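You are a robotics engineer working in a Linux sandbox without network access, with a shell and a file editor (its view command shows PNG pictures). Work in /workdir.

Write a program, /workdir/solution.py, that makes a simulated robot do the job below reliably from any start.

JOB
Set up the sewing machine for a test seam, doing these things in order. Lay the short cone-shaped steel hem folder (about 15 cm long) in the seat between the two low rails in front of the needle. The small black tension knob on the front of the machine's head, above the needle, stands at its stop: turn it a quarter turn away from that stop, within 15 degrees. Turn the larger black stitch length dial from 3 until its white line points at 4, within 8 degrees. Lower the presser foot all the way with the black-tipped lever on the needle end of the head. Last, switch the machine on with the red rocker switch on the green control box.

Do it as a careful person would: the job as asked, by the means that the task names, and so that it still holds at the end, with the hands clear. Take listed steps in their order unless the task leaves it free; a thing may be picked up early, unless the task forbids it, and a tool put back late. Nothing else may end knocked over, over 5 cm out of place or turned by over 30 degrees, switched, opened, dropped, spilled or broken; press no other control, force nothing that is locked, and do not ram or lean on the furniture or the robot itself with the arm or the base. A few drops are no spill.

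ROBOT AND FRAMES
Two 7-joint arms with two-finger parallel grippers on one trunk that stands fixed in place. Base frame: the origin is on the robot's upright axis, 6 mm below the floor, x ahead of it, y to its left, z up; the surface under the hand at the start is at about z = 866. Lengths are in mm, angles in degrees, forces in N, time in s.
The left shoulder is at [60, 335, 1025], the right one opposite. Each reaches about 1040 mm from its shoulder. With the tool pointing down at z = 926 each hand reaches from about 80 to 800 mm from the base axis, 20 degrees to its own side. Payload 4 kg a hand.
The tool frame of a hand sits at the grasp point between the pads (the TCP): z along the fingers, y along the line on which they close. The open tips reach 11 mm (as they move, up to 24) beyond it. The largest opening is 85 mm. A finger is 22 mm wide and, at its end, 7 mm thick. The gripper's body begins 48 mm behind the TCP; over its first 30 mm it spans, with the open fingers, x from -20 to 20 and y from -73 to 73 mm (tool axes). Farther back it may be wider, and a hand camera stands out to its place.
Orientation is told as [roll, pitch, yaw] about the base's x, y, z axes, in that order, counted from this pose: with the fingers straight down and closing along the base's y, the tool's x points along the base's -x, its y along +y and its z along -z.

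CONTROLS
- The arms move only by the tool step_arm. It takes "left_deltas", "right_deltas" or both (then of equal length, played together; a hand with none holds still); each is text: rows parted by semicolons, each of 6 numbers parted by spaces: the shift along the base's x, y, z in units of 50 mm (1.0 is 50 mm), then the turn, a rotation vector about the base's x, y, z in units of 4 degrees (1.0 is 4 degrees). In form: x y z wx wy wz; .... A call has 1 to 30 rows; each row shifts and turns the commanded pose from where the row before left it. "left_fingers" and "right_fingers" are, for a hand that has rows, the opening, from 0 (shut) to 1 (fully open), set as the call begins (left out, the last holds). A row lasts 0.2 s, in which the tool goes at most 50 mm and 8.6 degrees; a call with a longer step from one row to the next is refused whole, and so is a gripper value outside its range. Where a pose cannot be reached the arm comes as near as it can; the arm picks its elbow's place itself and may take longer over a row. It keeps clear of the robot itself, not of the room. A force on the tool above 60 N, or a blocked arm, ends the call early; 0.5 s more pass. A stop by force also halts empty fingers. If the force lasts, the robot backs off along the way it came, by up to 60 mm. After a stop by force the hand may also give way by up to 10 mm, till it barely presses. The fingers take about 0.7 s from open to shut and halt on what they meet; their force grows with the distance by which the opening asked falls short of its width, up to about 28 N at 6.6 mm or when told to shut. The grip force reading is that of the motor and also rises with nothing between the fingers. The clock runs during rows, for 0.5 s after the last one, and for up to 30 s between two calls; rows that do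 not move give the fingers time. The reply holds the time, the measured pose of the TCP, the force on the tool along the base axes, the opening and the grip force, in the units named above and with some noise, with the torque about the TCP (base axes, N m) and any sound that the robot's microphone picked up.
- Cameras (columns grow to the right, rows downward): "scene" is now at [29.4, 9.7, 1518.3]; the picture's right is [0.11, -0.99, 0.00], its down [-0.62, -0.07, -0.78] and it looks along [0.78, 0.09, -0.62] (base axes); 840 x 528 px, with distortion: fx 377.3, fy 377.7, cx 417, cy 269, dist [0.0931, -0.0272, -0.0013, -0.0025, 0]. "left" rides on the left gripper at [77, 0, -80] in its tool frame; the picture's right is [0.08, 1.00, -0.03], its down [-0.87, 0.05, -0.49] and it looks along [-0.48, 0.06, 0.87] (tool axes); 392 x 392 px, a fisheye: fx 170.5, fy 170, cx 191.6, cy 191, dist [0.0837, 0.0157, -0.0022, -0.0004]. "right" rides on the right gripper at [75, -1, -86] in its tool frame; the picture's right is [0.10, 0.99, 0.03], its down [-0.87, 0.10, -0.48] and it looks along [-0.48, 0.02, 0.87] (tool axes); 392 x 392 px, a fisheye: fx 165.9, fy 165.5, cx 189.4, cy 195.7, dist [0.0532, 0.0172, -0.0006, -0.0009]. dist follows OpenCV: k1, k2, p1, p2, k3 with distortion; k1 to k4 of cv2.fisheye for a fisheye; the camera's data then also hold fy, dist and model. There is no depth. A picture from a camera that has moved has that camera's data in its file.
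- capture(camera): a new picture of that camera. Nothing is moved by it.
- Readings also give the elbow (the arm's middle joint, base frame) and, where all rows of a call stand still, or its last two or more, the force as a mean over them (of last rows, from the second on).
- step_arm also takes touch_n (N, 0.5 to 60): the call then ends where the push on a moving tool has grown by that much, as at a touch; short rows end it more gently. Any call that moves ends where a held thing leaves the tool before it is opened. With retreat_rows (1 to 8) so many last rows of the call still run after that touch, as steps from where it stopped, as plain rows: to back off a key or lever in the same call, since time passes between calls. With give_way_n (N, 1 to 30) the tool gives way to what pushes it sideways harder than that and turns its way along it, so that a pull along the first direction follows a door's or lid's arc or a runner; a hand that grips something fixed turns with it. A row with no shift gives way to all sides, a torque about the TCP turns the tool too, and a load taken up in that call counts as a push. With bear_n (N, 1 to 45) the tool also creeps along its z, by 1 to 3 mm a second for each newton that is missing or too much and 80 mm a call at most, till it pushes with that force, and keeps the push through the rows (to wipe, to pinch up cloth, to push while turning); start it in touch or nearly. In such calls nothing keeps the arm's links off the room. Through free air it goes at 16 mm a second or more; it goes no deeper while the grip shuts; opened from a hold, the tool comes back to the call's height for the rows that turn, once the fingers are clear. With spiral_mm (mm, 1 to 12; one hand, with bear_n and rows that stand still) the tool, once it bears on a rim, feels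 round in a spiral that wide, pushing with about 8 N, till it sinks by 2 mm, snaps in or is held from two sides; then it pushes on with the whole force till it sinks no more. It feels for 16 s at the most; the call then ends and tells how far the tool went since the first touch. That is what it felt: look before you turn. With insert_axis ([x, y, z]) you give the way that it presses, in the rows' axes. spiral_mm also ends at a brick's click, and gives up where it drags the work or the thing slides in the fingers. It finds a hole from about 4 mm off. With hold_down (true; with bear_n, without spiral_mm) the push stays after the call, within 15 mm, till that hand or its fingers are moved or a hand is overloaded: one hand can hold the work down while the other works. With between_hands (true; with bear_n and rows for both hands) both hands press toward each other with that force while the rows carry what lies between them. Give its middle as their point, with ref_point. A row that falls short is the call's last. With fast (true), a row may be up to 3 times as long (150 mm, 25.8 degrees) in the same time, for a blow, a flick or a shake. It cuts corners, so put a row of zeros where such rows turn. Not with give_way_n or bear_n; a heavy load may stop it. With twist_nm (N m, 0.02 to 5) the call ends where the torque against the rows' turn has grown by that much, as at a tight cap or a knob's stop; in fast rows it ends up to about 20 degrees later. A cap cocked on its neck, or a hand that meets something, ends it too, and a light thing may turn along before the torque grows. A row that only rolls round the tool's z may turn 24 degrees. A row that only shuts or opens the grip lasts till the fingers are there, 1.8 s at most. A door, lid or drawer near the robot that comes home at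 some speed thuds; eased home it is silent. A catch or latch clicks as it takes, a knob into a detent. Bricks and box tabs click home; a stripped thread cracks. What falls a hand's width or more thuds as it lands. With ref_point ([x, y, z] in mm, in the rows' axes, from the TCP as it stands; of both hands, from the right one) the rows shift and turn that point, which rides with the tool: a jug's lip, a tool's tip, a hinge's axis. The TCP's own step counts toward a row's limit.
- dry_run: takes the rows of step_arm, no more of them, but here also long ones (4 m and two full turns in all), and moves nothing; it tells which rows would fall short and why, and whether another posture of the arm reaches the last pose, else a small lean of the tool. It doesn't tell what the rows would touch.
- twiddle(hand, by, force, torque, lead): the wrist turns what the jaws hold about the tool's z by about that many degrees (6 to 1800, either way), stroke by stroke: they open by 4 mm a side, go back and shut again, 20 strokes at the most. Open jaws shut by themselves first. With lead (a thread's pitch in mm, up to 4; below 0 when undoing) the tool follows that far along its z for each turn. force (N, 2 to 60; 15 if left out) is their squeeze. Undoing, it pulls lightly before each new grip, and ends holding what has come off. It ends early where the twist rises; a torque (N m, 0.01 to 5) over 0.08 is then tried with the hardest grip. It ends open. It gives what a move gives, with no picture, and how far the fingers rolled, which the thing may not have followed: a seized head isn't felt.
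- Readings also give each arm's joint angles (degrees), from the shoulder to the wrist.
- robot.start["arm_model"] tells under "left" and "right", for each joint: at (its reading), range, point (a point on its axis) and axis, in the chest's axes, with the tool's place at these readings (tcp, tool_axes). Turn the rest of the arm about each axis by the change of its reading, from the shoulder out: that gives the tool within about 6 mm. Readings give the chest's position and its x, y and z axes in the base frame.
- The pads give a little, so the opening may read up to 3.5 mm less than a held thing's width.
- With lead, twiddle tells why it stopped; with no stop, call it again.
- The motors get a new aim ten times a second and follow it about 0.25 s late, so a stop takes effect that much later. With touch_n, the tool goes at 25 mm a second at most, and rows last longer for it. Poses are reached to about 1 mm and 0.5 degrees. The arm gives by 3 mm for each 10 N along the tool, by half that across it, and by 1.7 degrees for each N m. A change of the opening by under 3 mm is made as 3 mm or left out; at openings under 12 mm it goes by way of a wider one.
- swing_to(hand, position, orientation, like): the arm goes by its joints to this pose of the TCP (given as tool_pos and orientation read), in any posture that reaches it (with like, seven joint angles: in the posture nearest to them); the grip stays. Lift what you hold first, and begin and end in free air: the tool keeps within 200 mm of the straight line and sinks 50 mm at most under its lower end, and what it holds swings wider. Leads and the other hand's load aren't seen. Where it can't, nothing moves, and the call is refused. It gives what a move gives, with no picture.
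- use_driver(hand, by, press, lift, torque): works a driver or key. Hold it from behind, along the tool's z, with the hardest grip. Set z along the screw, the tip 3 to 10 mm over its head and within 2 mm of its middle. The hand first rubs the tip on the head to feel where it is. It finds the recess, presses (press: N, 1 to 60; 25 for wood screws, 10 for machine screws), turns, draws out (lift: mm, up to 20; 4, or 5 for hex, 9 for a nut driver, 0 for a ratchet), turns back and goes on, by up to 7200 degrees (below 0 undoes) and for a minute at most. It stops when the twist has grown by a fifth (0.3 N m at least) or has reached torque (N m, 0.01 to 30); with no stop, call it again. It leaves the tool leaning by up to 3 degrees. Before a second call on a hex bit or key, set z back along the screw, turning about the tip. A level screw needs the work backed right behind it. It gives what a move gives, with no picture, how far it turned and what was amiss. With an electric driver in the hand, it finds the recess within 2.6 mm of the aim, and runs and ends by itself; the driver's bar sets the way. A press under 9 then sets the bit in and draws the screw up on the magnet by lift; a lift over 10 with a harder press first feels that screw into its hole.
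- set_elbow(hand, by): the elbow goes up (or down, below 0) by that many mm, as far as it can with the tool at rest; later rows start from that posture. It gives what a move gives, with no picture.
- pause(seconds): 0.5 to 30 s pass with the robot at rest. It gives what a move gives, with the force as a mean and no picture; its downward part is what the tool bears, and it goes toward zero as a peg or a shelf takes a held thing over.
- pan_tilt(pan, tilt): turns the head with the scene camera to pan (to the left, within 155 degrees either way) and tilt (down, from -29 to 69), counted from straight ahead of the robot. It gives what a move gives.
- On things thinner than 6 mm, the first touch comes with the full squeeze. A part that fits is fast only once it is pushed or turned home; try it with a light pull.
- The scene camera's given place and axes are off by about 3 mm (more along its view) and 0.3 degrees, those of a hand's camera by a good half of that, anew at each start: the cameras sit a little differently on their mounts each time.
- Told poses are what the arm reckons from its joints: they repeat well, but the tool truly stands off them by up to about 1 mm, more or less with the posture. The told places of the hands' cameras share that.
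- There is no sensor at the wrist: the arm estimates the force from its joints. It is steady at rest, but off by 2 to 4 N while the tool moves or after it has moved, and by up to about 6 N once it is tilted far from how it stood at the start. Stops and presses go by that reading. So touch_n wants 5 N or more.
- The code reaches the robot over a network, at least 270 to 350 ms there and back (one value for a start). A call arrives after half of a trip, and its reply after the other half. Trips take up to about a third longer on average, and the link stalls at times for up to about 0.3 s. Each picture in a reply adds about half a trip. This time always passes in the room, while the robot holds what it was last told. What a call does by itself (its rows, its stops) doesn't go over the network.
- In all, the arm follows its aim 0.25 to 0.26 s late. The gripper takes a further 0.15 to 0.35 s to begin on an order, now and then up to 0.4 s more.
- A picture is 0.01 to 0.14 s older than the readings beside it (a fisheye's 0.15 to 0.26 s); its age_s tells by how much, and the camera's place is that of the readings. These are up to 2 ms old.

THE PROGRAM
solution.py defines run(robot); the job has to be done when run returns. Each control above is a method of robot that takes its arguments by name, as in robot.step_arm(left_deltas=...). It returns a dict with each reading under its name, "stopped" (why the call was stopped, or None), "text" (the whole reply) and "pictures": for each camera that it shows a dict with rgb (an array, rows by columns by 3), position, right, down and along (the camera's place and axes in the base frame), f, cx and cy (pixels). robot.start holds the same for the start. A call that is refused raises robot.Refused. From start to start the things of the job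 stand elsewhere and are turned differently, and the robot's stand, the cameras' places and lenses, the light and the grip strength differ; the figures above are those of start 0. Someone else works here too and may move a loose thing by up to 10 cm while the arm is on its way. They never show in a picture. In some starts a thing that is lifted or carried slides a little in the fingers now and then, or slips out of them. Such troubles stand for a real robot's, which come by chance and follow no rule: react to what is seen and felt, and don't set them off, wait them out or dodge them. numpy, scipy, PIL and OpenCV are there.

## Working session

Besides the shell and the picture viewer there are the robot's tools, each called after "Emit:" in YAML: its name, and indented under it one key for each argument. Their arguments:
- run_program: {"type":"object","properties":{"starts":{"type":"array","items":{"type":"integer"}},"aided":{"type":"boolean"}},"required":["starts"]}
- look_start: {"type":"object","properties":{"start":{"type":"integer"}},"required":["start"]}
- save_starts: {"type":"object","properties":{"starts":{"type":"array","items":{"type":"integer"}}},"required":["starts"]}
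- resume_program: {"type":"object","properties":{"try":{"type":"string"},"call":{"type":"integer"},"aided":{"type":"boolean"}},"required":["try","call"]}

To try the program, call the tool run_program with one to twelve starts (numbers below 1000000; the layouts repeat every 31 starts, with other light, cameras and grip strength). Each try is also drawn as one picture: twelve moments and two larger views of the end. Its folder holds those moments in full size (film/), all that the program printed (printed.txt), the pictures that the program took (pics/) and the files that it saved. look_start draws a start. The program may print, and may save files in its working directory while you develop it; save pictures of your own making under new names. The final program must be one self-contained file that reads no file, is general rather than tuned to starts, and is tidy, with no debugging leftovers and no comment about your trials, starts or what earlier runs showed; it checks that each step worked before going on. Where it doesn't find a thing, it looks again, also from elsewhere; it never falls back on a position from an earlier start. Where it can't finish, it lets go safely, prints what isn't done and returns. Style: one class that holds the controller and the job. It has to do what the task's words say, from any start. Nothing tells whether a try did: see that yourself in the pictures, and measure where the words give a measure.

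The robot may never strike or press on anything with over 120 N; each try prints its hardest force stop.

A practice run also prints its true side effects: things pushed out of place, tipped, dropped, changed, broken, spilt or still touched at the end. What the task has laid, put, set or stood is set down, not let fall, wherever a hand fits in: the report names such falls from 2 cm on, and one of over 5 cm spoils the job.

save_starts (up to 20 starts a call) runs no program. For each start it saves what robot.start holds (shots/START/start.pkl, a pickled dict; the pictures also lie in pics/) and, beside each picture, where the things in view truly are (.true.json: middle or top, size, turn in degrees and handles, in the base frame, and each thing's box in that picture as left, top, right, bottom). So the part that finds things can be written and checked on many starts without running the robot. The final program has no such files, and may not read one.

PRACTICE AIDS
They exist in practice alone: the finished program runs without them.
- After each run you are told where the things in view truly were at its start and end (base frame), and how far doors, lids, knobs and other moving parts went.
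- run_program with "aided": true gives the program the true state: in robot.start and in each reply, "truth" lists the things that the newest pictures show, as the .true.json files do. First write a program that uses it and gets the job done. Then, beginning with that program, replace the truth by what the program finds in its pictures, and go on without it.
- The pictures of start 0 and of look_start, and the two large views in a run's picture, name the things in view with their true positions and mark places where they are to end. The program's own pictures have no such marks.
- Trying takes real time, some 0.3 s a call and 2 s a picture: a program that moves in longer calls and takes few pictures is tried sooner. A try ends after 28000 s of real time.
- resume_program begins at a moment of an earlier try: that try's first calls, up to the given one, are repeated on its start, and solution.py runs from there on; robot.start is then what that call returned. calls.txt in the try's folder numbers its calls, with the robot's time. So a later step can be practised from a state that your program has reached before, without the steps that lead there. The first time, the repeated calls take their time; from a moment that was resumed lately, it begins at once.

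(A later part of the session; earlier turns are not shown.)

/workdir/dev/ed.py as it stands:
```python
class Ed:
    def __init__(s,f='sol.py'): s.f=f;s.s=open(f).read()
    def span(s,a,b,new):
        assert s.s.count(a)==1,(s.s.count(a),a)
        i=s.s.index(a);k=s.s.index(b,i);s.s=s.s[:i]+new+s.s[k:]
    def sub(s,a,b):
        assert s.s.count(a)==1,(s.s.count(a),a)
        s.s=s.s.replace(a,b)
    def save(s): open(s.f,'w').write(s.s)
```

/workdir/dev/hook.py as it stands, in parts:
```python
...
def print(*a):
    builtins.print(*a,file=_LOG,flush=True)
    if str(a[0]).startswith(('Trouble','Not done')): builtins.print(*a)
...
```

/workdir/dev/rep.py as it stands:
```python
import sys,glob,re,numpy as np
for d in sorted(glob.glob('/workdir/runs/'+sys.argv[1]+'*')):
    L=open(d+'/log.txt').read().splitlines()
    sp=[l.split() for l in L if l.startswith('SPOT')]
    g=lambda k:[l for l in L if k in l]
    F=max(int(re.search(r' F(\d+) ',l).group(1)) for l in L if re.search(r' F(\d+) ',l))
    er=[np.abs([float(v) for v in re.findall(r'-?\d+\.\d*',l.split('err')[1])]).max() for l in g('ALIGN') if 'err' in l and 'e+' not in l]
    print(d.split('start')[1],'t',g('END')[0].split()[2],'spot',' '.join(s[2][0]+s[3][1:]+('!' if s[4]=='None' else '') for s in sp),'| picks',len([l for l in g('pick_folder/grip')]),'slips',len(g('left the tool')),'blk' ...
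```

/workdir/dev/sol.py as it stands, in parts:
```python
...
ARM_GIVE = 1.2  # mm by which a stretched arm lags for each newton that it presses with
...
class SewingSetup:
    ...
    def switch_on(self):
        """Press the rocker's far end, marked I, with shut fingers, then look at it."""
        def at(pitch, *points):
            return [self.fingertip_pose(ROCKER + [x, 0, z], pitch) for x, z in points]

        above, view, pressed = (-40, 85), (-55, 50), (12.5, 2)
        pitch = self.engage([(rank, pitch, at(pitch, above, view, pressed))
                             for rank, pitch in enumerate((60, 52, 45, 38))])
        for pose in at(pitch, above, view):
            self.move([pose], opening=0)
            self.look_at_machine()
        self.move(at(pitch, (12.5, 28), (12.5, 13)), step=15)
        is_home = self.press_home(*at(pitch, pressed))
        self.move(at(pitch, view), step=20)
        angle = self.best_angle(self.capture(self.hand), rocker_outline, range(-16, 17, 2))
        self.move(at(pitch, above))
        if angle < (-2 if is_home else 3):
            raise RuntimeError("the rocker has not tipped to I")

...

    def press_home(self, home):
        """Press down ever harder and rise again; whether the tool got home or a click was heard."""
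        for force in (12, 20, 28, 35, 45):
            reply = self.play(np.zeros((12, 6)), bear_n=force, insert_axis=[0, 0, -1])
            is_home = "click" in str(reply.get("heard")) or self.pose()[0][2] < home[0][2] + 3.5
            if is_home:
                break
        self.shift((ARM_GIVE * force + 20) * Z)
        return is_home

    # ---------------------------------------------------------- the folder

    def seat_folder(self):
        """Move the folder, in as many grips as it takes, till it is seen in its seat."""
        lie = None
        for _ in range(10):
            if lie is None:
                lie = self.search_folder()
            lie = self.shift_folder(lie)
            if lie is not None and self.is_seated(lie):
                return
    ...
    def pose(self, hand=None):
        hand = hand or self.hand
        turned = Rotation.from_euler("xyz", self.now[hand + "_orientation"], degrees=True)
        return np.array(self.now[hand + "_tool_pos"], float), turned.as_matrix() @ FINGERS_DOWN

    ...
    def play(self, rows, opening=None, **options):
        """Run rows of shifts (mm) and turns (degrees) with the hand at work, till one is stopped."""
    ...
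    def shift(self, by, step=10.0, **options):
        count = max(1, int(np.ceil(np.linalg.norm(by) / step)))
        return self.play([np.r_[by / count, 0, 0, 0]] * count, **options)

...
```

```bash
cd /workdir && for f in runs/01[1245]*/log.txt runs/016*/log.txt; do echo "$f: $(grep 'switch_on/press_home' $f | sed 's/.*\[ *\([-0-9.]*\) *\([-0-9.]*\) *\([-0-9.]*\) *\] F\([0-9]*\) w[^A-Z]*\(.*\)/\3:\4\5/; s/EXTRA {.heard.: .click.}/ CLICK/; s/STOP.*/ STOP/' | tr '\n' ' ')"; done
```

```text
runs/011_start33/log.txt: 78.4:4 76.9:5 72.9:4 CLICK 72.6:5 72.5:6 
runs/011_start34/log.txt: 79.2:3 77.7:2 77.5:2 77.4:4 76.8:5 72.:2 CLICK 72.:5 72.:7 
runs/011_start35/log.txt: 80.:2 79.5:3 79.4:8 79.4:10 79.3:13 79.2:17 79.1:19 73.9:15 CLICK 73.8:17 73.7:20 
runs/011_start39/log.txt: 80.9:3 78.7:2 76.9:4 73.9:2 CLICK 73.4:4 73.1:7 
runs/011_start41/log.txt: 81.:3 79.8:4 78.5:4 77.2:5 74.5:8 CLICK 74.5:12 74.4:14 
runs/011_start43/log.txt: 79.2:5 77.1:5 77.1:7 77.:9 77.:11 76.9:14 76.9:16 76.8:19 76.7:21 76.6:23 71.1:18 CLICK 71.:20 71.:22 
runs/011_start45/log.txt: 81.3:2 80.1:3 80.1:6 79.9:10 79.8:12 74.3:10 CLICK 74.5:12 74.5:14 
runs/011_start46/log.txt: 80.9:2 79.2:6 78.9:7 76.9:8 73.8:7 CLICK 73.8:11 73.8:13 
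runs/012_start5/log.txt: 
runs/012_start7/log.txt: 
runs/014_start44/log.txt: 81.2:2 80.:2 80.:4 80.:9 79.9:11 79.9:14 79.8:19 79.8:21 79.7:24 79.6:29 79.6:31 74.3:26 CLICK 74.4:30 74.4:33 
runs/015_start109/log.txt: 79.8:3 78.1:2 77.5:1 75.7:2 72.7:3 CLICK 72.6:6 72.6:9 94.:2 
runs/015_start111/log.txt: 81.1:3 80.6:4 80.4:7 80.3:9 80.2:12 80.1:15 74.3:7 CLICK 74.2:9 74.1:11 97.:1 
runs/015_start112/log.txt: 80.3:2 78.5:4 78.5:6 78.3:9 76.:9 73.:7 CLICK 72.9:9 72.8:12 94.9:2 
runs/015_start113/log.txt: 79.9:4 79.3:6 78.5:7 77.1:8 74.:8 CLICK 74.:11 74.:13 95.3:3 
runs/015_start114/log.txt: 80.1:2 80.1:4 80.:7 80.:10 79.9:12 79.9:15 79.8:17 79.7:19 79.6:23 74.2:16 CLICK 74.2:20 74.2:22 97.3:4 
runs/015_start116/log.txt: 79.9:4 78.9:5 78.6:7 76.9:9 73.5:6 CLICK 73.5:8 73.5:10 94.3:2 
runs/015_start120/log.txt: 79.1:1 77.3:3 77.1:4 76.:5 71.5:4 CLICK 71.5:6 71.5:9 93.9:2 
runs/015_start122/log.txt: 80.3:1 79.6:4 79.6:6 79.5:8 79.4:10 79.3:12 77.3:11 74.:10 CLICK 74.:13 73.9:15 97.2:1 
runs/016_start119/log.txt: 80.9:2 80.8:4 80.5:6 79.3:7 75.6:5 CLICK 75.6:7 75.6:10 97.5:1 80.4:2 78.1:2 75.8:1 75.6:4 75.6:5 75.6:8 75.5:10 75.5:13 75.5:14 75.4:17 75.4:18 75.4:21 75.3:23 75.3:26 75.3:28 75.3:31 75.3:33 75.2:35 75.1:4 STOP 134.3:2EXTRA {'stops so far': 1} 
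runs/016_start99/log.txt: 80.3:2 80.:4 79.9:7 79.8:9 78.1:9 77.5:10 74.9:14 CLICK 74.9:16 74.8:19 97.8:2 81.6:2 79.4:1 76.1:2 75.1:2 75.1:5 97.3:2 
```

```bash
cd /workdir/dev && python3 - <<'EOF'
from ed import Ed
e=Ed()
e.span('    def press_home(self, home):','    # ---------------------------------------------------------- the folder','''    def press_home(self, home):
        """Press down ever harder and rise again; whether the tool stalled at home or after a click.

        Slow rows come first, since a set force strikes a part that snaps over.
        """
        pushes = 4 * [{"rows": 8 * [np.r_[-Z, 0, 0, 0]]}]
        pushes += [{"rows": np.zeros((12, 6)), "bear_n": force, "insert_axis": [0, 0, -1]}
                   for force in (36, 45)]
        clicked = False
        for push in pushes:
            before = self.pose()[0][2]
            clicked |= "click" in str(self.play(**push).get("heard"))
            height = self.pose()[0][2]
            is_home = before - height < 1.5 and (clicked or height < home[0][2] + 3.5)
            if is_home:
                break
        self.shift((ARM_GIVE * np.linalg.norm(self.now[self.hand + "_ft_force"]) + 20) * Z)
        return is_home

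''')
e.sub('(-55, 50), (12.5, 2)','(-55, 50), (12.5, 0.5)')
e.save()
EOF
cd /workdir && cat dev/sol.py dev/hook.py > solution.py && python3 -m py_compile solution.py && diff dev/sol.py dev/final_1.py
```

```text
368c368
<         above, view, pressed = (-40, 85), (-55, 50), (12.5, 0.5)
---
>         above, view, pressed = (-40, 85), (-55, 50), (12.5, 2)
428,440c428,431
<         """Press down ever harder and rise again; whether the tool stalled at home or after a click.
< 
<         Slow rows come first, since a set force strikes a part that snaps over.
<         """
<         pushes = 4 * [{"rows": 8 * [np.r_[-Z, 0, 0, 0]]}]
<         pushes += [{"rows": np.zeros((12, 6)), "bear_n": force, "insert_axis": [0, 0, -1]}
<                    for force in (36, 45)]
<         clicked = False
<         for push in pushes:
<             before = self.pose()[0][2]
<             clicked |= "click" in str(self.play(**push).get("heard"))
<             height = self.pose()[0][2]
<             is_home = before - height < 1.5 and (clicked or height < home[0][2] + 3.5)
---
>         """Press down ever harder and rise again; whether the tool got home or a click was heard."""
>         for force in (12, 20, 28, 35, 45):
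>             reply = self.play(np.zeros((12, 6)), bear_n=force, insert_axis=[0, 0, -1])
>             is_home = "click" in str(reply.get("heard")) or self.pose()[0][2] < home[0][2] + 3.5
443c434
<         self.shift((ARM_GIVE * np.linalg.norm(self.now[self.hand + "_ft_force"]) + 20) * Z)
---
>         self.shift((ARM_GIVE * force + 20) * Z)
```

Emit:
run_program:
  starts: [44,43,379,114,120]
  aided: true

```text
start 44: the program ran to its end; ended at 305 s after 122 calls; force stops 1, the hardest at 60 N; side effects: none; picture: runs/025_start44/film.png
truly, at the start (base frame, mm): short hem folder middle [370.0, -356.0, 874.0], turned -168.0 degrees; folder seat top [593.0, -196.0, 866.0], turned -90.0 degrees; thread tension knob middle [631.0, -204.0, 978.0], turned to 0.0 degrees (shut 0.0, open 180.0); stitch length dial middle [622.0, -439.0, 988.0], turned to 40.0 degrees (shut 0.0, open 120.0); presser foot lever middle [664.0, -132.0, 1012.0], turned to 60.0 degrees (shut 0.0, open 60.0); power switch middle [595.0, -573.0, 911.0], turned to -12.0 degrees (shut -12.0, open 12.0); lid middle [460.0, -621.0, 990.0], turned 8.0 degrees; canvas test swatch middle [534.0, 66.0, 866.0], its own corners [[434.0, 98.0, 865.0], [438.0, 31.0, 865.0], [632.0, 38.0, 866.0], [629.0, 103.0, 865.0]], 100% lying open; oil bottle middle [460.0, -621.0, 929.0], turned 8.0 degrees; flat screwdriver middle [499.0, -428.0, 880.0], turned -125.0 degrees; bobbin winder lever middle [684.0, -403.0, 1102.0], turned to 36.0 degrees (shut 36.0, open -14.0); reverse lever middle [609.0, -424.0, 930.0], turned to -0.0 degrees (shut 0.0, open 22.0); presser foot middle [697.0, -184.0, 913.0], slid to 11.6 (shut 0.0, open 14.0); handwheel middle [689.0, -547.0,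 1043.0], turned to 0.0 degrees (shut 0.0, open 360.0); bobbin slide plate middle [686.0, -129.0, 866.0], slid to 0.0 (shut 0.0, open 80.0); sew button middle [596.0, -630.0, 912.0], slid to -0.0 (shut 0.0, open 5.0)
truly, at the end (base frame, mm): short hem folder middle [594.0, -195.0, 876.0], turned -179.0 degrees; folder seat top [593.0, -196.0, 866.0], turned -90.0 degrees; thread tension knob middle [631.0, -204.0, 978.0], turned to 88.9 degrees (shut 0.0, open 180.0); stitch length dial middle [622.0, -439.0, 988.0], turned to 79.0 degrees (shut 0.0, open 120.0); presser foot lever middle [660.0, -132.0, 961.0], turned to -0.0 degrees (shut 0.0, open 60.0); power switch middle [596.0, -573.0, 911.0], turned to 12.0 degrees (shut -12.0, open 12.0); lid middle [460.0, -621.0, 990.0], turned 8.0 degrees; oil bottle middle [460.0, -621.0, 929.0], turned 8.0 degrees; sew button middle [596.0, -630.0, 912.0], slid to -0.0 (shut 0.0, open 5.0); handwheel middle [689.0, -547.0, 1043.0], turned to 0.0 degrees (shut 0.0, open 360.0); flat screwdriver middle [499.0, -428.0, 880.0], turned -125.0 degrees; reverse lever middle [609.0, -424.0, 930.0], turned to -0.0 degrees (shut 0.0, open 22.0); bobbin winder lever middle [684.0, -403.0, 1102.0], turned to 36.0 degrees (shut 36.0, open -14.0); cut tape length middle [467.0, -807.0, 865.0], its own corners [[497.0, -681.0, 865.0], [435.0, -681.0, 865.0], [437.0, -934.0, 865.0], [498.0, -933.0, 865.0]], 100% lying open; control box cable middle [687.0, -544.0, 870.0]; empty bobbin middle [658.0, -793.0, 870.0], turned -43.0 degrees
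truly, parts that move: thread tension knob turns from 0 (shut) to 180 (open) degrees: 0 at the start, 0 to 88.9 on the way, 88.9 at the end; stitch length dial turns from 0 (shut) to 120 (open) degrees: 40 at the start, 39.5 to 79 on the way, 79 at the end; presser foot lever turns from 0 (shut) to 60 (open) degrees: 60 at the start, -0 to 60 on the way, -0 at the end; power switch turns from -12 (shut) to 12 (open) degrees: -12 at the start, -12 to 12 on the way, 12 at the end; bobbin winder lever turns from 36 (shut) to -14 (open) degrees: 36 at the start, 36 to 36 on the way, 36 at the end; reverse lever turns from 0 (shut) to 22 (open) degrees: -0 at the start, -0 to -0 on the way, -0 at the end; presser foot slides from 0 (shut) to 14 (open) mm: 11.6 at the start, -0 to 11.6 on the way, -0 at the end; handwheel turns from 0 (shut) to 360 (open) degrees: 0 at the start, 0 to 0 on the way, 0 at the end

start 43: the program ran to its end; ended at 259 s after 115 calls; force stops 0; side effects: none; picture: runs/025_start43/film.png
truly, at the start (base frame, mm): short hem folder middle [545.0, 238.0, 933.0], turned 12.0 degrees; folder seat top [703.0, 308.0, 925.0], turned -84.0 degrees; thread tension knob middle [743.0, 304.0, 1045.0], turned to 0.0 degrees (shut 0.0, open 180.0); stitch length dial middle [759.0, 51.0, 1055.0], turned to 40.0 degrees (shut 0.0, open 120.0); presser foot lever middle [771.0, 384.0, 1080.0], turned to 58.7 degrees (shut 0.0, open 60.0); power switch middle [745.0, -95.0, 972.0], turned to -12.0 degrees (shut -12.0, open 12.0); flat screwdriver middle [495.0, -71.0, 939.0], turned -69.0 degrees; lid middle [603.0, -214.0, 1058.0], turned -84.0 degrees; oil bottle middle [603.0, -216.0, 993.0], turned -84.0 degrees; reverse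 lever middle [744.0, 66.0, 994.0], turned to -0.0 degrees (shut 0.0, open 22.0)
truly, at the end (base frame, mm): short hem folder middle [703.0, 307.0, 935.0], turned -175.0 degrees; folder seat top [703.0, 308.0, 925.0], turned -84.0 degrees; thread tension knob middle [743.0, 304.0, 1045.0], turned to 89.7 degrees (shut 0.0, open 180.0); stitch length dial middle [759.0, 51.0, 1055.0], turned to 80.1 degrees (shut 0.0, open 120.0); presser foot lever middle [767.0, 383.0, 1027.0], turned to -0.0 degrees (shut 0.0, open 60.0); power switch middle [746.0, -95.0, 972.0], turned to 12.0 degrees (shut -12.0, open 12.0); lid middle [603.0, -214.0, 1058.0], turned -84.0 degrees; oil bottle middle [603.0, -216.0, 993.0], turned -84.0 degrees; flat screwdriver middle [495.0, -71.0, 939.0], turned -69.0 degrees; sew button middle [752.0, -155.0, 973.0], slid to -0.0 (shut 0.0, open 5.0); handwheel middle [842.0, -56.0, 1115.0], turned to 0.0 degrees (shut 0.0, open 360.0); reverse lever middle [744.0, 66.0, 994.0], turned to -0.0 degrees (shut 0.0, open 22.0); bobbin winder lever middle [822.0, 97.0, 1178.0], turned to 36.0 degrees (shut 36.0, open -14.0); cut tape length middle [633.0, -359.0, 924.0], its own corners [[652.0, -220.0, 924.0], [586.0, -227.0, 924.0], [615.0, -497.0, 924.0], [680.0, -490.0, 924.0]], 100% lying open; control box cable middle [840.0, -54.0, 929.0]; empty bobbin middle [854.0, -283.0, 929.0], turned -75.0 degrees
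truly, parts that move: thread tension knob turns from 0 (shut) to 180 (open) degrees: 0 at the start, 0 to 89.7 on the way, 89.7 at the end; stitch length dial turns from 0 (shut) to 120 (open) degrees: 40 at the start, 40 to 80.3 on the way, 80.1 at the end; presser foot lever turns from 0 (shut) to 60 (open) degrees: 58.7 at the start, -0 to 58.7 on the way, -0 at the end; power switch turns from -12 (shut) to 12 (open) degrees: -12 at the start, -12 to 12 on the way, 12 at the end; reverse lever turns from 0 (shut) to 22 (open) degrees: -0 at the start, -0 to -0 on the way, -0 at the end; bobbin winder lever turns from 36 (shut) to -14 (open) degrees: 36 at the start, 36 to 36 on the way, 36 at the end; presser foot slides from 0 (shut) to 15 (open) mm: 12.2 at the start, 0 to 12.2 on the way, -0 at the end; bobbin slide plate slides from 0 (shut) to 86 (open) mm: 0 at the start, 0 to 0 on the way, 0 at the end

start 379: the program ran to its end; ended at 214 s after 97 calls; force stops 0; side effects: none; picture: runs/025_start379/film.png
truly, at the start (base frame, mm): short hem folder middle [538.0, 193.0, 868.0], turned -160.0 degrees; folder seat top [789.0, 243.0, 860.0], turned -96.0 degrees; thread tension knob middle [826.0, 231.0, 972.0], turned to 0.0 degrees (shut 0.0, open 180.0); stitch length dial middle [790.0, -2.0, 982.0], turned to 40.0 degrees (shut 0.0, open 120.0); presser foot lever middle [867.0, 298.0, 1005.0], turned to 60.0 degrees (shut 0.0, open 60.0); power switch middle [748.0, -132.0, 904.0], turned to -12.0 degrees (shut -12.0, open 12.0); flat screwdriver middle [600.0, -49.0, 873.0], turned -131.0 degrees; sew button middle [742.0, -188.0, 905.0], slid to -0.0 (shut 0.0, open 5.0); cut tape length middle [594.0, -350.0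, 859.0], its own corners [[638.0, -228.0, 859.0], [577.0, -221.0, 859.0], [550.0, -472.0, 859.0], [611.0, -479.0, 859.0]], 100% lying open; handwheel middle [844.0, -116.0, 1037.0], turned to 0.0 degrees (shut 0.0, open 360.0); reverse lever middle [779.0, 15.0, 924.0], turned to -0.0 degrees (shut 0.0, open 22.0); bobbin winder lever middle [856.0, 27.0, 1096.0], turned to 36.0 degrees (shut 36.0, open -14.0)
truly, at the end (base frame, mm): short hem folder middle [788.0, 242.0, 869.0], turned 173.0 degrees; folder seat top [789.0, 243.0, 860.0], turned -96.0 degrees; thread tension knob middle [826.0, 231.0, 972.0], turned to 89.2 degrees (shut 0.0, open 180.0); stitch length dial middle [790.0, -2.0, 982.0], turned to 81.2 degrees (shut 0.0, open 120.0); presser foot lever middle [863.0, 299.0, 955.0], turned to -0.0 degrees (shut 0.0, open 60.0); power switch middle [749.0, -132.0, 904.0], turned to 12.0 degrees (shut -12.0, open 12.0); flat screwdriver middle [600.0, -49.0, 873.0], turned -131.0 degrees; sew button middle [742.0, -188.0, 905.0], slid to -0.0 (shut 0.0, open 5.0); handwheel middle [844.0, -116.0, 1037.0], turned to 0.0 degrees (shut 0.0, open 360.0); reverse lever middle [779.0, 15.0, 924.0], turned to -0.0 degrees (shut 0.0, open 22.0); bobbin winder lever middle [856.0, 27.0, 1096.0], turned to 36.0 degrees (shut 36.0, open -14.0); cut tape length middle [594.0, -350.0, 859.0], its own corners [[638.0, -228.0, 859.0], [577.0, -221.0, 859.0], [550.0, -472.0, 859.0], [611.0, -479.0, 859.0]], 100% lying open; control box cable middle [843.0, -114.0, 864.0]; empty bobbin middle [733.0, -353.0, 864.0], turned -71.0 degrees; thread take-up lever middle [838.0, 246.0, 1034.0], turned to 0.0 degrees (shut 0.0, open 56.0)
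truly, parts that move: thread tension knob turns from 0 (shut) to 180 (open) degrees: 0 at the start, 0 to 89.2 on the way, 89.2 at the end; stitch length dial turns from 0 (shut) to 120 (open) degrees: 40 at the start, 40 to 81.2 on the way, 81.2 at the end; presser foot lever turns from 0 (shut) to 60 (open) degrees: 60 at the start, -0 to 60 on the way, -0 at the end; power switch turns from -12 (shut) to 12 (open) degrees: -12 at the start, -12 to 12 on the way, 12 at the end; sew button slides from 0 (shut) to 5 (open) mm: -0 at the start, -0 to -0 on the way, -0 at the end; handwheel turns from 0 (shut) to 360 (open) degrees: 0 at the start, 0 to 0 on the way, 0 at the end; reverse lever turns from 0 (shut) to 22 (open) degrees: -0 at the start, -0 to -0 on the way, -0 at the end; bobbin winder lever turns from 36 (shut) to -14 (open) degrees: 36 at the start, 36 to 36 on the way, 36 at the end

start 114: the program ran to its end; ended at 251 s after 116 calls; force stops 0; side effects: none; picture: runs/025_start114/film.png
truly, at the start (base frame, mm): short hem folder middle [399.0, 142.0, 866.0], turned -75.0 degrees; folder seat top [750.0, 191.0, 858.0], turned -86.0 degrees; thread tension knob middle [788.0, 186.0, 971.0], turned to 0.0 degrees (shut 0.0, open 180.0); stitch length dial middle [794.0, -50.0, 980.0], turned to 40.0 degrees (shut 0.0, open 120.0); presser foot lever middle [817.0, 260.0, 1004.0], turned to 60.0 degrees (shut 0.0, open 60.0); power switch middle [776.0, -187.0, 903.0], turned to -12.0 degrees (shut -12.0, open 12.0); flat screwdriver middle [672.0, -75.0, 872.0], turned -75.0 degrees; lid middle [678.0, -290.0, 983.0], turned -90.0 degrees; oil bottle middle [677.0, -292.0, 922.0], turned -90.0 degrees; canvas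 test swatch middle [673.0, 450.0, 858.0], its own corners [[571.0, 477.0, 857.0], [579.0, 410.0, 857.0], [774.0, 428.0, 858.0], [766.0, 494.0, 857.0]], 100% lying open
truly, at the end (base frame, mm): short hem folder middle [750.0, 192.0, 867.0], turned -176.0 degrees; folder seat top [750.0, 191.0, 858.0], turned -86.0 degrees; thread tension knob middle [788.0, 186.0, 971.0], turned to 88.8 degrees (shut 0.0, open 180.0); stitch length dial middle [794.0, -50.0, 980.0], turned to 80.9 degrees (shut 0.0, open 120.0); presser foot lever middle [813.0, 260.0, 954.0], turned to -0.0 degrees (shut 0.0, open 60.0); power switch middle [777.0, -187.0, 903.0], turned to 12.0 degrees (shut -12.0, open 12.0); lid middle [678.0, -290.0, 983.0], turned -90.0 degrees; oil bottle middle [677.0, -292.0, 922.0], turned -90.0 degrees; sew button middle [780.0, -243.0, 904.0], slid to -0.0 (shut 0.0, open 5.0); handwheel middle [868.0, -154.0, 1036.0], turned to 0.0 degrees (shut 0.0, open 360.0); flat screwdriver middle [672.0, -75.0, 872.0], turned -75.0 degrees; reverse lever middle [781.0, -36.0, 923.0], turned to -0.0 degrees (shut 0.0, open 22.0); bobbin winder lever middle [854.0, -10.0, 1095.0], turned to 36.0 degrees (shut 36.0, open -14.0); empty bobbin middle [780.0, -329.0, 862.0], turned -119.0 degrees; cut tape length middle [662.0, -430.0, 857.0], its own corners [[684.0, -301.0, 857.0], [623.0, -305.0, 857.0], [640.0, -559.0, 857.0], [702.0, -554.0, 857.0]], 100% lying open; control box cable middle [866.0, -152.0, 862.0]
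truly, parts that move: thread tension knob turns from 0 (shut) to 180 (open) degrees: 0 at the start, 0 to 88.8 on the way, 88.8 at the end; stitch length dial turns from 0 (shut) to 120 (open) degrees: 40 at the start, 40 to 80.9 on the way, 80.9 at the end; presser foot lever turns from 0 (shut) to 60 (open) degrees: 60 at the start, 0 to 60 on the way, -0 at the end; power switch turns from -12 (shut) to 12 (open) degrees: -12 at the start, -12 to 12 on the way, 12 at the end; bobbin winder lever turns from 36 (shut) to -14 (open) degrees: 36 at the start, 36 to 36 on the way, 36 at the end; reverse lever turns from 0 (shut) to 22 (open) degrees: -0 at the start, -0 to -0 on the way, -0 at the end; presser foot slides from 0 (shut) to 14 (open) mm: 11.7 at the start, -0 to 11.7 on the way, -0 at the end; bobbin slide plate slides from 0 (shut) to 80 (open) mm: 0 at the start, 0 to 0 on the way, 0 at the end

start 120: the program ran to its end; ended at 290 s after 132 calls; force stops 0; side effects: none; picture: runs/025_start120/film.png
truly, at the start (base frame, mm): short hem folder middle [367.0, -50.0, 915.0], turned 35.0 degrees; folder seat top [747.0, 35.0, 907.0], turned -87.0 degrees; thread tension knob middle [787.0, 28.0, 1026.0], turned to 0.0 degrees (shut 0.0, open 180.0); stitch length dial middle [788.0, -223.0, 1036.0], turned to 40.0 degrees (shut 0.0, open 120.0); presser foot lever middle [819.0, 106.0, 1061.0], turned to 60.0 degrees (shut 0.0, open 60.0); power switch middle [766.0, -367.0, 954.0], turned to -12.0 degrees (shut -12.0, open 12.0); lid middle [556.0, 190.0, 1038.0], turned 74.0 degrees; oil bottle middle [556.0, 190.0, 974.0], turned 74.0 degrees; flat screwdriver middle [588.0, -350.0, 921.0], turned -82.0 degrees
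truly, at the end (base frame, mm): short hem folder middle [746.0, 35.0, 916.0], turned -177.0 degrees; folder seat top [747.0, 35.0, 907.0], turned -87.0 degrees; thread tension knob middle [787.0, 28.0, 1026.0], turned to 89.0 degrees (shut 0.0, open 180.0); stitch length dial middle [788.0, -223.0, 1036.0], turned to 80.2 degrees (shut 0.0, open 120.0); presser foot lever middle [815.0, 106.0, 1008.0], turned to -0.0 degrees (shut 0.0, open 60.0); power switch middle [767.0, -367.0, 954.0], turned to 12.0 degrees (shut -12.0, open 12.0); flat screwdriver middle [588.0, -350.0, 921.0], turned -82.0 degrees; sew button middle [769.0, -427.0, 955.0], slid to -0.0 (shut 0.0, open 5.0); handwheel middle [864.0, -334.0, 1095.0], turned to 0.0 degrees (shut 0.0, open 360.0); reverse lever middle [774.0, -207.0, 975.0], turned to -0.0 degrees (shut 0.0, open 22.0); bobbin winder lever middle [853.0, -181.0, 1158.0], turned to 36.0 degrees (shut 36.0, open -14.0); cut tape length middle [640.0, -622.0, 905.0], its own corners [[666.0, -486.0, 905.0], [601.0, -489.0, 905.0], [614.0, -758.0, 905.0], [679.0, -755.0, 905.0]], 100% lying open; control box cable middle [863.0, -332.0, 911.0]; empty bobbin middle [861.0, -584.0, 911.0], turned -28.0 degrees
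truly, parts that move: thread tension knob turns from 0 (shut) to 180 (open) degrees: 0 at the start, 0 to 89 on the way, 89 at the end; stitch length dial turns from 0 (shut) to 120 (open) degrees: 40 at the start, 40 to 80.2 on the way, 80.2 at the end; presser foot lever turns from 0 (shut) to 60 (open) degrees: 60 at the start, -0 to 60 on the way, -0 at the end; power switch turns from -12 (shut) to 12 (open) degrees: -12 at the start, -12 to 12 on the way, 12 at the end; bobbin winder lever turns from 36 (shut) to -14 (open) degrees: 36 at the start, 36 to 36 on the way, 36 at the end; reverse lever turns from 0 (shut) to 22 (open) degrees: -0 at the start, -0 to -0 on the way, -0 at the end; presser foot slides from 0 (shut) to 15 (open) mm: 12.4 at the start, -0 to 12.4 on the way, -0 at the end; bobbin slide plate slides from 0 (shut) to 85 (open) mm: 0 at the start, 0 to 0 on the way, 0 at the end
```

```bash
cd /workdir && for d in runs/025_*; do echo $d; grep -h "press_home\|ANGLE" $d/log.txt | sed 's/ q \[.*ez[0-9]*//' | cut -c1-190; done; python3 dev/rep.py 025
```

```text
runs/025_start114
  t198 l lower_foot/press_home [-15.4  76.6 114.7] F2 w 0.0  
  t201 l lower_foot/press_home [-15.9  76.8 114.4] F9 w 0.0  
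  t203 l lower_foot/press_home/shift [-15.8  76.4 137.7] F3 w 0.0  
ANGLE paddle_outline 1.4115228188848379
  t236 r switch_on/press_home [ -35.1 -372.    79.9] F7 w 0.0  
  t238 r switch_on/press_home [ -35.1 -372.    79.7] F16 w 0.0  
  t241 r switch_on/press_home [ -34.2 -372.1   74.1] F20 w 0.0  EXTRA {'heard': 'click'}
  t243 r switch_on/press_home [ -34.3 -372.1   74.1] F29 w 0.0  
  t245 r switch_on/press_home/shift [ -36.1 -371.4  105.3] F2 w 0.0  
ANGLE rocker_outline 8.538328006572911
runs/025_start120
  t243 r lower_foot/press_home [-14.1  76.4 115.7] F3 w 0.0  
  t246 r lower_foot/press_home [-14.4  76.5 113.2] F7 w 0.0  
  t248 r lower_foot/press_home [-14.6  76.4 113. ] F14 w 0.0  
  t250 r lower_foot/press_home/shift [-14.4  76.8 134. ] F2 w 0.0  
ANGLE paddle_outline 1.7017144600422542
  t278 r switch_on/press_home [ -34.9 -371.1   77.2] F4 w 0.0  
  t280 r switch_on/press_home [ -34.7 -370.8   72. ] F8 w 0.0  EXTRA {'heard': 'click'}
  t283 r switch_on/press_home [ -34.7 -370.8   71.9] F17 w 0.0  
  t284 r switch_on/press_home/shift [ -35.2 -371.1   96.6] F3 w 0.0  
ANGLE rocker_outline 8.3324684466079
runs/025_start379
  t158 l lower_foot/press_home [-15.8  77.3 116.2] F2 w 0.0  
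  t160 l lower_foot/press_home [-15.6  77.2 114.3] F9 w 0.0  
  t162 l lower_foot/press_home [-15.8  77.2 114.1] F18 w 0.0  
  t165 l lower_foot/press_home/shift [-16.4  77.  140.7] F3 w 0.0  
ANGLE paddle_outline 0.7687199468028519
  t200 r switch_on/press_home [ -34.9 -371.5   79.3] F3 w 0.0  
  t202 r switch_on/press_home [ -34.8 -371.6   79. ] F12 w 0.0  
  t204 r switch_on/press_home [ -33.8 -371.4   73.4] F13 w 0.0  EXTRA {'heard': 'click'}
  t207 r switch_on/press_home [ -32.8 -370.9   72.9] F22 w 0.0  
  t209 r switch_on/press_home/shift [ -35.  -371.3   97.6] F3 w 0.0  
ANGLE rocker_outline 8.399497233620126
runs/025_start43
  t201 l lower_foot/press_home [-15.8  77.1 114. ] F2 w 0.0  
  t204 l lower_foot/press_home [-15.8  77.9 113.3] F9 w 0.0  
  t206 l lower_foot/press_home/shift [-15.6  77.2 133.6] F3 w 0.0  
ANGLE paddle_outline 0.6166869088095605
  t240 r switch_on/press_home [ -34.1 -370.8   77.6] F7 w 0.0  
  t243 r switch_on/press_home [ -34.2 -370.8   77.4] F14 w 0.0  
  t245 r switch_on/press_home [ -34.2 -370.9   77.1] F22 w 0.0  
  t248 r switch_on/press_home [ -33.1 -370.8   71.2] F23 w 0.0  EXTRA {'heard': 'click'}
  t251 r switch_on/press_home [ -32.  -370.4   70.9] F37 w 0.0  
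  t253 r switch_on/press_home/shift [ -34.3 -371.2   98. ] F3 w 0.0  
ANGLE rocker_outline 7.941656571136452
runs/025_start44
  t241 l lower_foot/press_home [-16.2  76.9 115. ] F5 w 0.0  
  t243 l lower_foot/press_home [-16.5  77.  114.8] F13 w 0.0  
  t245 l lower_foot/press_home/shift [-15.9  77.  142.4] F4 w 0.0  
ANGLE paddle_outline 1.1646991443170558
  t287 r switch_on/press_home [ -34.6 -372.3   80. ] F8 w 0.0  
  t290 r switch_on/press_home [ -34.7 -372.3   79.8] F20 w 0.0  
  t292 r switch_on/press_home [ -34.8 -372.2   79.6] F31 w 0.0  
  t294 r switch_on/press_home [ -32.9 -372.4   74.3] F3 w 0.0 STOP stopped in row 6 (right hand): the force on the tool passed its limit at 60 N (the readings are from after the EXTRA {'hear
  t297 r switch_on/press_home [ -33.2 -372.2   74.1] F39 w 0.0  EXTRA {'stops so far': '1, the hardest at 60 N'}
  t300 r switch_on/press_home/shift [ -33.5 -372.8  115.6] F1 w 0.0  EXTRA {'stops so far': '1, the hardest at 60 N'}
ANGLE rocker_outline 5.303922473169764
114 t 250.8 spot s.95 l.93 l.93 l.94 l.95 l.97 l.97 | picks 2 slips 0 blk 0 dry 0 ref 0 F 29 noalign 3 err 6>2.4 dial ['39.9', '80.9'] ang ['1', '9'] ez 365
120 t 289.5 spot s.94 l.94 l.93 l.94 l.95 l.75! s.92 r.95 r.99 r.99 | picks 3 slips 0 blk 0 dry 0 ref 0 F 17 noalign 3 err 4>1.8 dial ['40.2', '81.5'] ang ['2', '8'] ez 357
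379 t 213.9 spot s.95 l.95 l.95 l.98 | picks 1 slips 0 blk 0 dry 0 ref 0 F 22 noalign 0 err 3>3.1 dial ['39.5', '80.8'] ang ['1', '8'] ez 374
43 t 258.4 spot s.94 l.95 l.93 l.96 l.95 l.99 | picks 2 slips 0 blk 0 dry 0 ref 0 F 37 noalign 2 err 6>2.6 dial ['40.6', '80.1'] ang ['1', '8'] ez 373
44 t 305.0 spot s.95 r.94 r.95 r.93 l.95 l.95 l.95 r.96 | picks 2 slips 0 blk 0 dry 0 ref 0 F 39 noalign 3 err 9>1.6 dial ['40.9', '79.7'] ang ['1', '5'] ez 345
```

```bash
cd /workdir/dev && python3 - <<'EOF'
from ed import Ed
e=Ed()
e.sub('''            height = self.pose()[0][2]
            is_home = before - height < 1.5 and (clicked or height < home[0][2] + 3.5)
''','''            height = self.pose()[0][2]
            stalled = before - height < 1.5 or bool(self.now["stopped"])
            is_home = stalled and (clicked or height < home[0][2] + 3.5)
''')
e.save()
EOF
cd /workdir && cp dev/sol.py solution.py && cp dev/sol.py dev/final_2.py && python3 -m py_compile solution.py && md5sum solution.py && sed -n 425,448p solution.py && awk 'length>110' solution.py | wc -l; python3 -c "
print([(s,s%31) for s in (713,745,777,809,841,873,905,937,969,1001,1033,1065)])"
```

```text
4ca30a9de3befb2ccae55aacd4bf2924  solution.py
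        return to_base(self.frame, point) - axes @ [-FINGER_HALF, 0, tip_length(0)], axes

    def press_home(self, home):
        """Press down ever harder and rise again; whether the tool stalled at home or after a click.

        Slow rows come first, since a set force strikes a part that snaps over.
        """
        pushes = 4 * [{"rows": 8 * [np.r_[-Z, 0, 0, 0]]}]
        pushes += [{"rows": np.zeros((12, 6)), "bear_n": force, "insert_axis": [0, 0, -1]}
                   for force in (36, 45)]
        clicked = False
        for push in pushes:
            before = self.pose()[0][2]
            clicked |= "click" in str(self.play(**push).get("heard"))
            height = self.pose()[0][2]
            stalled = before - height < 1.5 or bool(self.now["stopped"])
            is_home = stalled and (clicked or height < home[0][2] + 3.5)
            if is_home:
                break
        self.shift((ARM_GIVE * np.linalg.norm(self.now[self.hand + "_ft_force"]) + 20) * Z)
        return is_home

    # ---------------------------------------------------------- the folder

0
[(713, 0), (745, 1), (777, 2), (809, 3), (841, 4), (873, 5), (905, 6), (937, 7), (969, 8), (1001, 9), (1033, 10), (1065, 11)]
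```

Emit:
run_program:
  starts: [713,745,777,809,841,873,905,937,969,1001,1033,1065]

```text
start 713: the program ran to its end; ended at 313 s after 144 calls; force stops 0; side effects: none; picture: runs/026_start713/film.png
truly, at the start (base frame, mm): short hem folder middle [482.0, 105.0, 875.0], turned -9.0 degrees; folder seat top [769.0, 209.0, 867.0], turned -83.0 degrees; thread tension knob middle [807.0, 206.0, 980.0], turned to 0.0 degrees (shut 0.0, open 180.0); stitch length dial middle [826.0, -30.0, 989.0], turned to 40.0 degrees (shut 0.0, open 120.0); presser foot lever middle [832.0, 281.0, 1013.0], turned to 59.3 degrees (shut 0.0, open 60.0); power switch middle [814.0, -167.0, 912.0], turned to -12.0 degrees (shut -12.0, open 12.0); flat screwdriver middle [577.0, -130.0, 881.0], turned -121.0 degrees; canvas test swatch middle [680.0, 464.0, 867.0], its own corners [[577.0, 485.0, 866.0], [588.0, 419.0, 866.0], [781.0, 447.0, 867.0], [770.0, 513.0, 866.0]], 100% lying open; lid middle [678.0, -268.0, 991.0], turned 53.0 degrees; steel parts dish middle [652.0, 600.0, 886.0], turned -58.0 degrees; oil bottle middle [678.0, -268.0, 931.0], turned 53.0 degrees
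truly, at the end (base frame, mm): short hem folder middle [770.0, 209.0, 876.0], turned -173.0 degrees; folder seat top [769.0, 209.0, 867.0], turned -83.0 degrees; thread tension knob middle [807.0, 206.0, 980.0], turned to 89.3 degrees (shut 0.0, open 180.0); stitch length dial middle [826.0, -30.0, 989.0], turned to 80.0 degrees (shut 0.0, open 120.0); presser foot lever middle [829.0, 281.0, 963.0], turned to -0.0 degrees (shut 0.0, open 60.0); power switch middle [815.0, -167.0, 912.0], turned to 12.0 degrees (shut -12.0, open 12.0); lid middle [678.0, -268.0, 991.0], turned 53.0 degrees; oil bottle middle [678.0, -268.0, 931.0], turned 53.0 degrees; flat screwdriver middle [577.0, -130.0, 881.0], turned -121.0 degrees; sew button middle [822.0, -223.0, 913.0], slid to -0.0 (shut 0.0, open 5.0); handwheel middle [905.0, -130.0, 1045.0], turned to 0.0 degrees (shut 0.0, open 360.0); reverse lever middle [812.0, -16.0, 932.0], turned to -0.0 degrees (shut 0.0, open 22.0); bobbin winder lever middle [884.0, 13.0, 1104.0], turned to 36.0 degrees (shut 36.0, open -14.0); cut tape length middle [713.0, -416.0, 866.0], its own corners [[729.0, -286.0, 866.0], [667.0, -293.0, 866.0], [698.0, -545.0, 866.0], [759.0, -538.0, 866.0]], 100% lying open; control box cable middle [903.0, -127.0, 871.0]; empty bobbin middle [913.0, -358.0, 871.0], turned -89.0 degrees
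truly, parts that move: thread tension knob turns from 0 (shut) to 180 (open) degrees: 0 at the start, 0 to 89.6 on the way, 89.3 at the end; stitch length dial turns from 0 (shut) to 120 (open) degrees: 40 at the start, 40 to 80 on the way, 80 at the end; presser foot lever turns from 0 (shut) to 60 (open) degrees: 59.3 at the start, -0 to 59.3 on the way, -0 at the end; power switch turns from -12 (shut) to 12 (open) degrees: -12 at the start, -12 to 12 on the way, 12 at the end; bobbin winder lever turns from 36 (shut) to -14 (open) degrees: 36 at the start, 36 to 36 on the way, 36 at the end; reverse lever turns from 0 (shut) to 22 (open) degrees: -0 at the start, -0 to -0 on the way, -0 at the end; presser foot slides from 0 (shut) to 14 (open) mm: 11.5 at the start, 0 to 11.5 on the way, -0 at the end; bobbin slide plate slides from 0 (shut) to 80 (open) mm: 0 at the start, 0 to 0 on the way, 0 at the end
The machine is set up.

start 745: the program ran to its end; ended at 370 s after 150 calls; force stops 0; side effects: none; picture: runs/026_start745/film.png
truly, at the start (base frame, mm): short hem folder middle [303.0, -464.0, 918.0], turned -49.0 degrees; folder seat top [642.0, -673.0, 910.0], turned -138.0 degrees; thread tension knob middle [662.0, -708.0, 1029.0], turned to 0.0 degrees (shut 0.0, open 180.0); stitch length dial middle [469.0, -866.0, 1039.0], turned to 40.0 degrees (shut 0.0, open 120.0); presser foot lever middle [742.0, -683.0, 1063.0], turned to 58.9 degrees (shut 0.0, open 60.0); power switch middle [343.0, -940.0, 957.0], turned to -12.0 degrees (shut -12.0, open 12.0); flat screwdriver middle [300.0, -655.0, 924.0], turned -151.0 degrees
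truly, at the end (base frame, mm): short hem folder middle [645.0, -673.0, 920.0], turned 133.0 degrees; folder seat top [642.0, -673.0, 910.0], turned -138.0 degrees; thread tension knob middle [662.0, -708.0, 1029.0], turned to 89.5 degrees (shut 0.0, open 180.0); stitch length dial middle [469.0, -866.0, 1039.0], turned to 81.2 degrees (shut 0.0, open 120.0); presser foot lever middle [740.0, -681.0, 1011.0], turned to -0.0 degrees (shut 0.0, open 60.0); power switch middle [344.0, -941.0, 957.0], turned to 12.0 degrees (shut -12.0, open 12.0); lid middle [177.0, -899.0, 1041.0], turned -12.0 degrees; oil bottle middle [177.0, -899.0, 977.0], turned -12.0 degrees; flat screwdriver middle [300.0, -655.0, 924.0], turned -151.0 degrees; sew button middle [299.0, -980.0, 958.0], slid to -0.0 (shut 0.0, open 5.0); cut tape length middle [65.0, -1004.0, 909.0], its own corners [[187.0, -938.0, 909.0], [143.0, -890.0, 909.0], [-57.0, -1069.0, 909.0], [-13.0, -1117.0, 909.0]], 100% lying open; reverse lever middle [472.0, -846.0, 978.0], turned to -0.0 degrees (shut 0.0, open 22.0); handwheel middle [430.0, -996.0, 1098.0], turned to 0.0 degrees (shut 0.0, open 360.0); bobbin winder lever middle [541.0, -891.0, 1161.0], turned to 36.0 degrees (shut 36.0, open -14.0)
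truly, parts that move: thread tension knob turns from 0 (shut) to 180 (open) degrees: 0 at the start, 0 to 89.5 on the way, 89.5 at the end; stitch length dial turns from 0 (shut) to 120 (open) degrees: 40 at the start, 40 to 81.2 on the way, 81.2 at the end; presser foot lever turns from 0 (shut) to 60 (open) degrees: 58.9 at the start, -0 to 58.9 on the way, -0 at the end; power switch turns from -12 (shut) to 12 (open) degrees: -12 at the start, -12 to 12 on the way, 12 at the end; reverse lever turns from 0 (shut) to 22 (open) degrees: -0 at the start, -0 to -0 on the way, -0 at the end; needle bar slides from 0 (shut) to 32 (open) mm: 0 at the start, 0 to 0 on the way, 0 at the end; bobbin winder lever turns from 36 (shut) to -14 (open) degrees: 36 at the start, 36 to 36 on the way, 36 at the end; presser foot slides from 0 (shut) to 14 (open) mm: 12.1 at the start, -0 to 12.1 on the way, -0 at the end
The machine is set up.

start 777: the program ran to its end; ended at 292 s after 118 calls; force stops 0; side effects: none; picture: runs/026_start777/film.png
truly, at the start (base frame, mm): short hem folder middle [631.0, 46.0, 918.0], turned 58.0 degrees; folder seat top [774.0, 120.0, 909.0], turned -88.0 degrees; thread tension knob middle [815.0, 113.0, 1029.0], turned to 0.0 degrees (shut 0.0, open 180.0); stitch length dial middle [814.0, -138.0, 1039.0], turned to 40.0 degrees (shut 0.0, open 120.0); presser foot lever middle [847.0, 191.0, 1064.0], turned to 58.8 degrees (shut 0.0, open 60.0); power switch middle [791.0, -283.0, 957.0], turned to -12.0 degrees (shut -12.0, open 12.0); flat screwdriver middle [604.0, -172.0, 924.0], turned -28.0 degrees
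truly, at the end (base frame, mm): short hem folder middle [776.0, 120.0, 919.0], turned -177.0 degrees; folder seat top [774.0, 120.0, 909.0], turned -88.0 degrees; thread tension knob middle [815.0, 113.0, 1029.0], turned to 88.5 degrees (shut 0.0, open 180.0); stitch length dial middle [814.0, -138.0, 1039.0], turned to 80.5 degrees (shut 0.0, open 120.0); presser foot lever middle [843.0, 191.0, 1011.0], turned to -0.0 degrees (shut 0.0, open 60.0); power switch middle [792.0, -283.0, 957.0], turned to 12.0 degrees (shut -12.0, open 12.0); lid middle [772.0, -448.0, 1041.0], turned -146.0 degrees; sew button middle [794.0, -343.0, 958.0], slid to -0.0 (shut 0.0, open 5.0); flat screwdriver middle [604.0, -172.0, 924.0], turned -28.0 degrees; handwheel middle [890.0, -251.0, 1099.0], turned to 0.0 degrees (shut 0.0, open 360.0); oil bottle middle [772.0, -448.0, 977.0], turned -146.0 degrees; reverse lever middle [800.0, -123.0, 978.0], turned to -0.0 degrees (shut 0.0, open 22.0); bobbin winder lever middle [880.0, -98.0, 1162.0], turned to 36.0 degrees (shut 36.0, open -14.0); cut tape length middle [663.0, -538.0, 908.0], its own corners [[690.0, -401.0, 908.0], [624.0, -404.0, 908.0], [636.0, -674.0, 908.0], [701.0, -671.0, 908.0]], 100% lying open; control box cable middle [888.0, -248.0, 914.0]; empty bobbin middle [883.0, -481.0, 914.0], turned -136.0 degrees
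truly, parts that move: thread tension knob turns from 0 (shut) to 180 (open) degrees: 0 at the start, 0 to 88.5 on the way, 88.5 at the end; stitch length dial turns from 0 (shut) to 120 (open) degrees: 40 at the start, 40 to 80.5 on the way, 80.5 at the end; presser foot lever turns from 0 (shut) to 60 (open) degrees: 58.8 at the start, -0 to 58.8 on the way, -0 at the end; power switch turns from -12 (shut) to 12 (open) degrees: -12 at the start, -12 to 12 on the way, 12 at the end; bobbin winder lever turns from 36 (shut) to -14 (open) degrees: 36 at the start, 36 to 36 on the way, 36 at the end; reverse lever turns from 0 (shut) to 22 (open) degrees: -0 at the start, -0 to -0 on the way, -0 at the end; presser foot slides from 0 (shut) to 15 (open) mm: 12.2 at the start, -0 to 12.2 on the way, -0 at the end; bobbin slide plate slides from 0 (shut) to 85 (open) mm: 0 at the start, 0 to 0 on the way, 0 at the end
The machine is set up.

start 809: the program ran to its end; ended at 267 s after 117 calls; force stops 0; side effects: none; picture: runs/026_start809/film.png
truly, at the start (base frame, mm): short hem folder middle [430.0, 68.0, 914.0], turned -43.0 degrees; folder seat top [791.0, 177.0, 906.0], turned -87.0 degrees; thread tension knob middle [830.0, 171.0, 1025.0], turned to 0.0 degrees (shut 0.0, open 180.0); stitch length dial middle [832.0, -79.0, 1035.0], turned to 40.0 degrees (shut 0.0, open 120.0); presser foot lever middle [862.0, 249.0, 1060.0], turned to 58.9 degrees (shut 0.0, open 60.0); power switch middle [810.0, -223.0, 953.0], turned to -12.0 degrees (shut -12.0, open 12.0); flat screwdriver middle [590.0, -184.0, 921.0], turned -87.0 degrees
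truly, at the end (base frame, mm): short hem folder middle [791.0, 177.0, 916.0], turned -177.0 degrees; folder seat top [791.0, 177.0, 906.0], turned -87.0 degrees; thread tension knob middle [830.0, 171.0, 1025.0], turned to 88.6 degrees (shut 0.0, open 180.0); stitch length dial middle [832.0, -79.0, 1035.0], turned to 80.0 degrees (shut 0.0, open 120.0); presser foot lever middle [858.0, 248.0, 1007.0], turned to -0.0 degrees (shut 0.0, open 60.0); power switch middle [811.0, -223.0, 953.0], turned to 12.0 degrees (shut -12.0, open 12.0); flat screwdriver middle [590.0, -184.0, 921.0], turned -87.0 degrees; sew button middle [813.0, -282.0, 954.0], slid to -0.0 (shut 0.0, open 5.0); handwheel middle [908.0, -190.0, 1094.0], turned to 0.0 degrees (shut 0.0, open 360.0); reverse lever middle [818.0, -64.0, 974.0], turned to -0.0 degrees (shut 0.0, open 22.0); bobbin winder lever middle [897.0, -38.0, 1157.0], turned to 36.0 degrees (shut 36.0, open -14.0); cut tape length middle [685.0, -477.0, 905.0], its own corners [[710.0, -341.0, 905.0], [646.0, -344.0, 905.0], [659.0, -612.0, 905.0], [724.0, -609.0, 905.0]], 100% lying open; control box cable middle [906.0, -188.0, 910.0]; empty bobbin middle [912.0, -361.0, 910.0], turned -126.0 degrees
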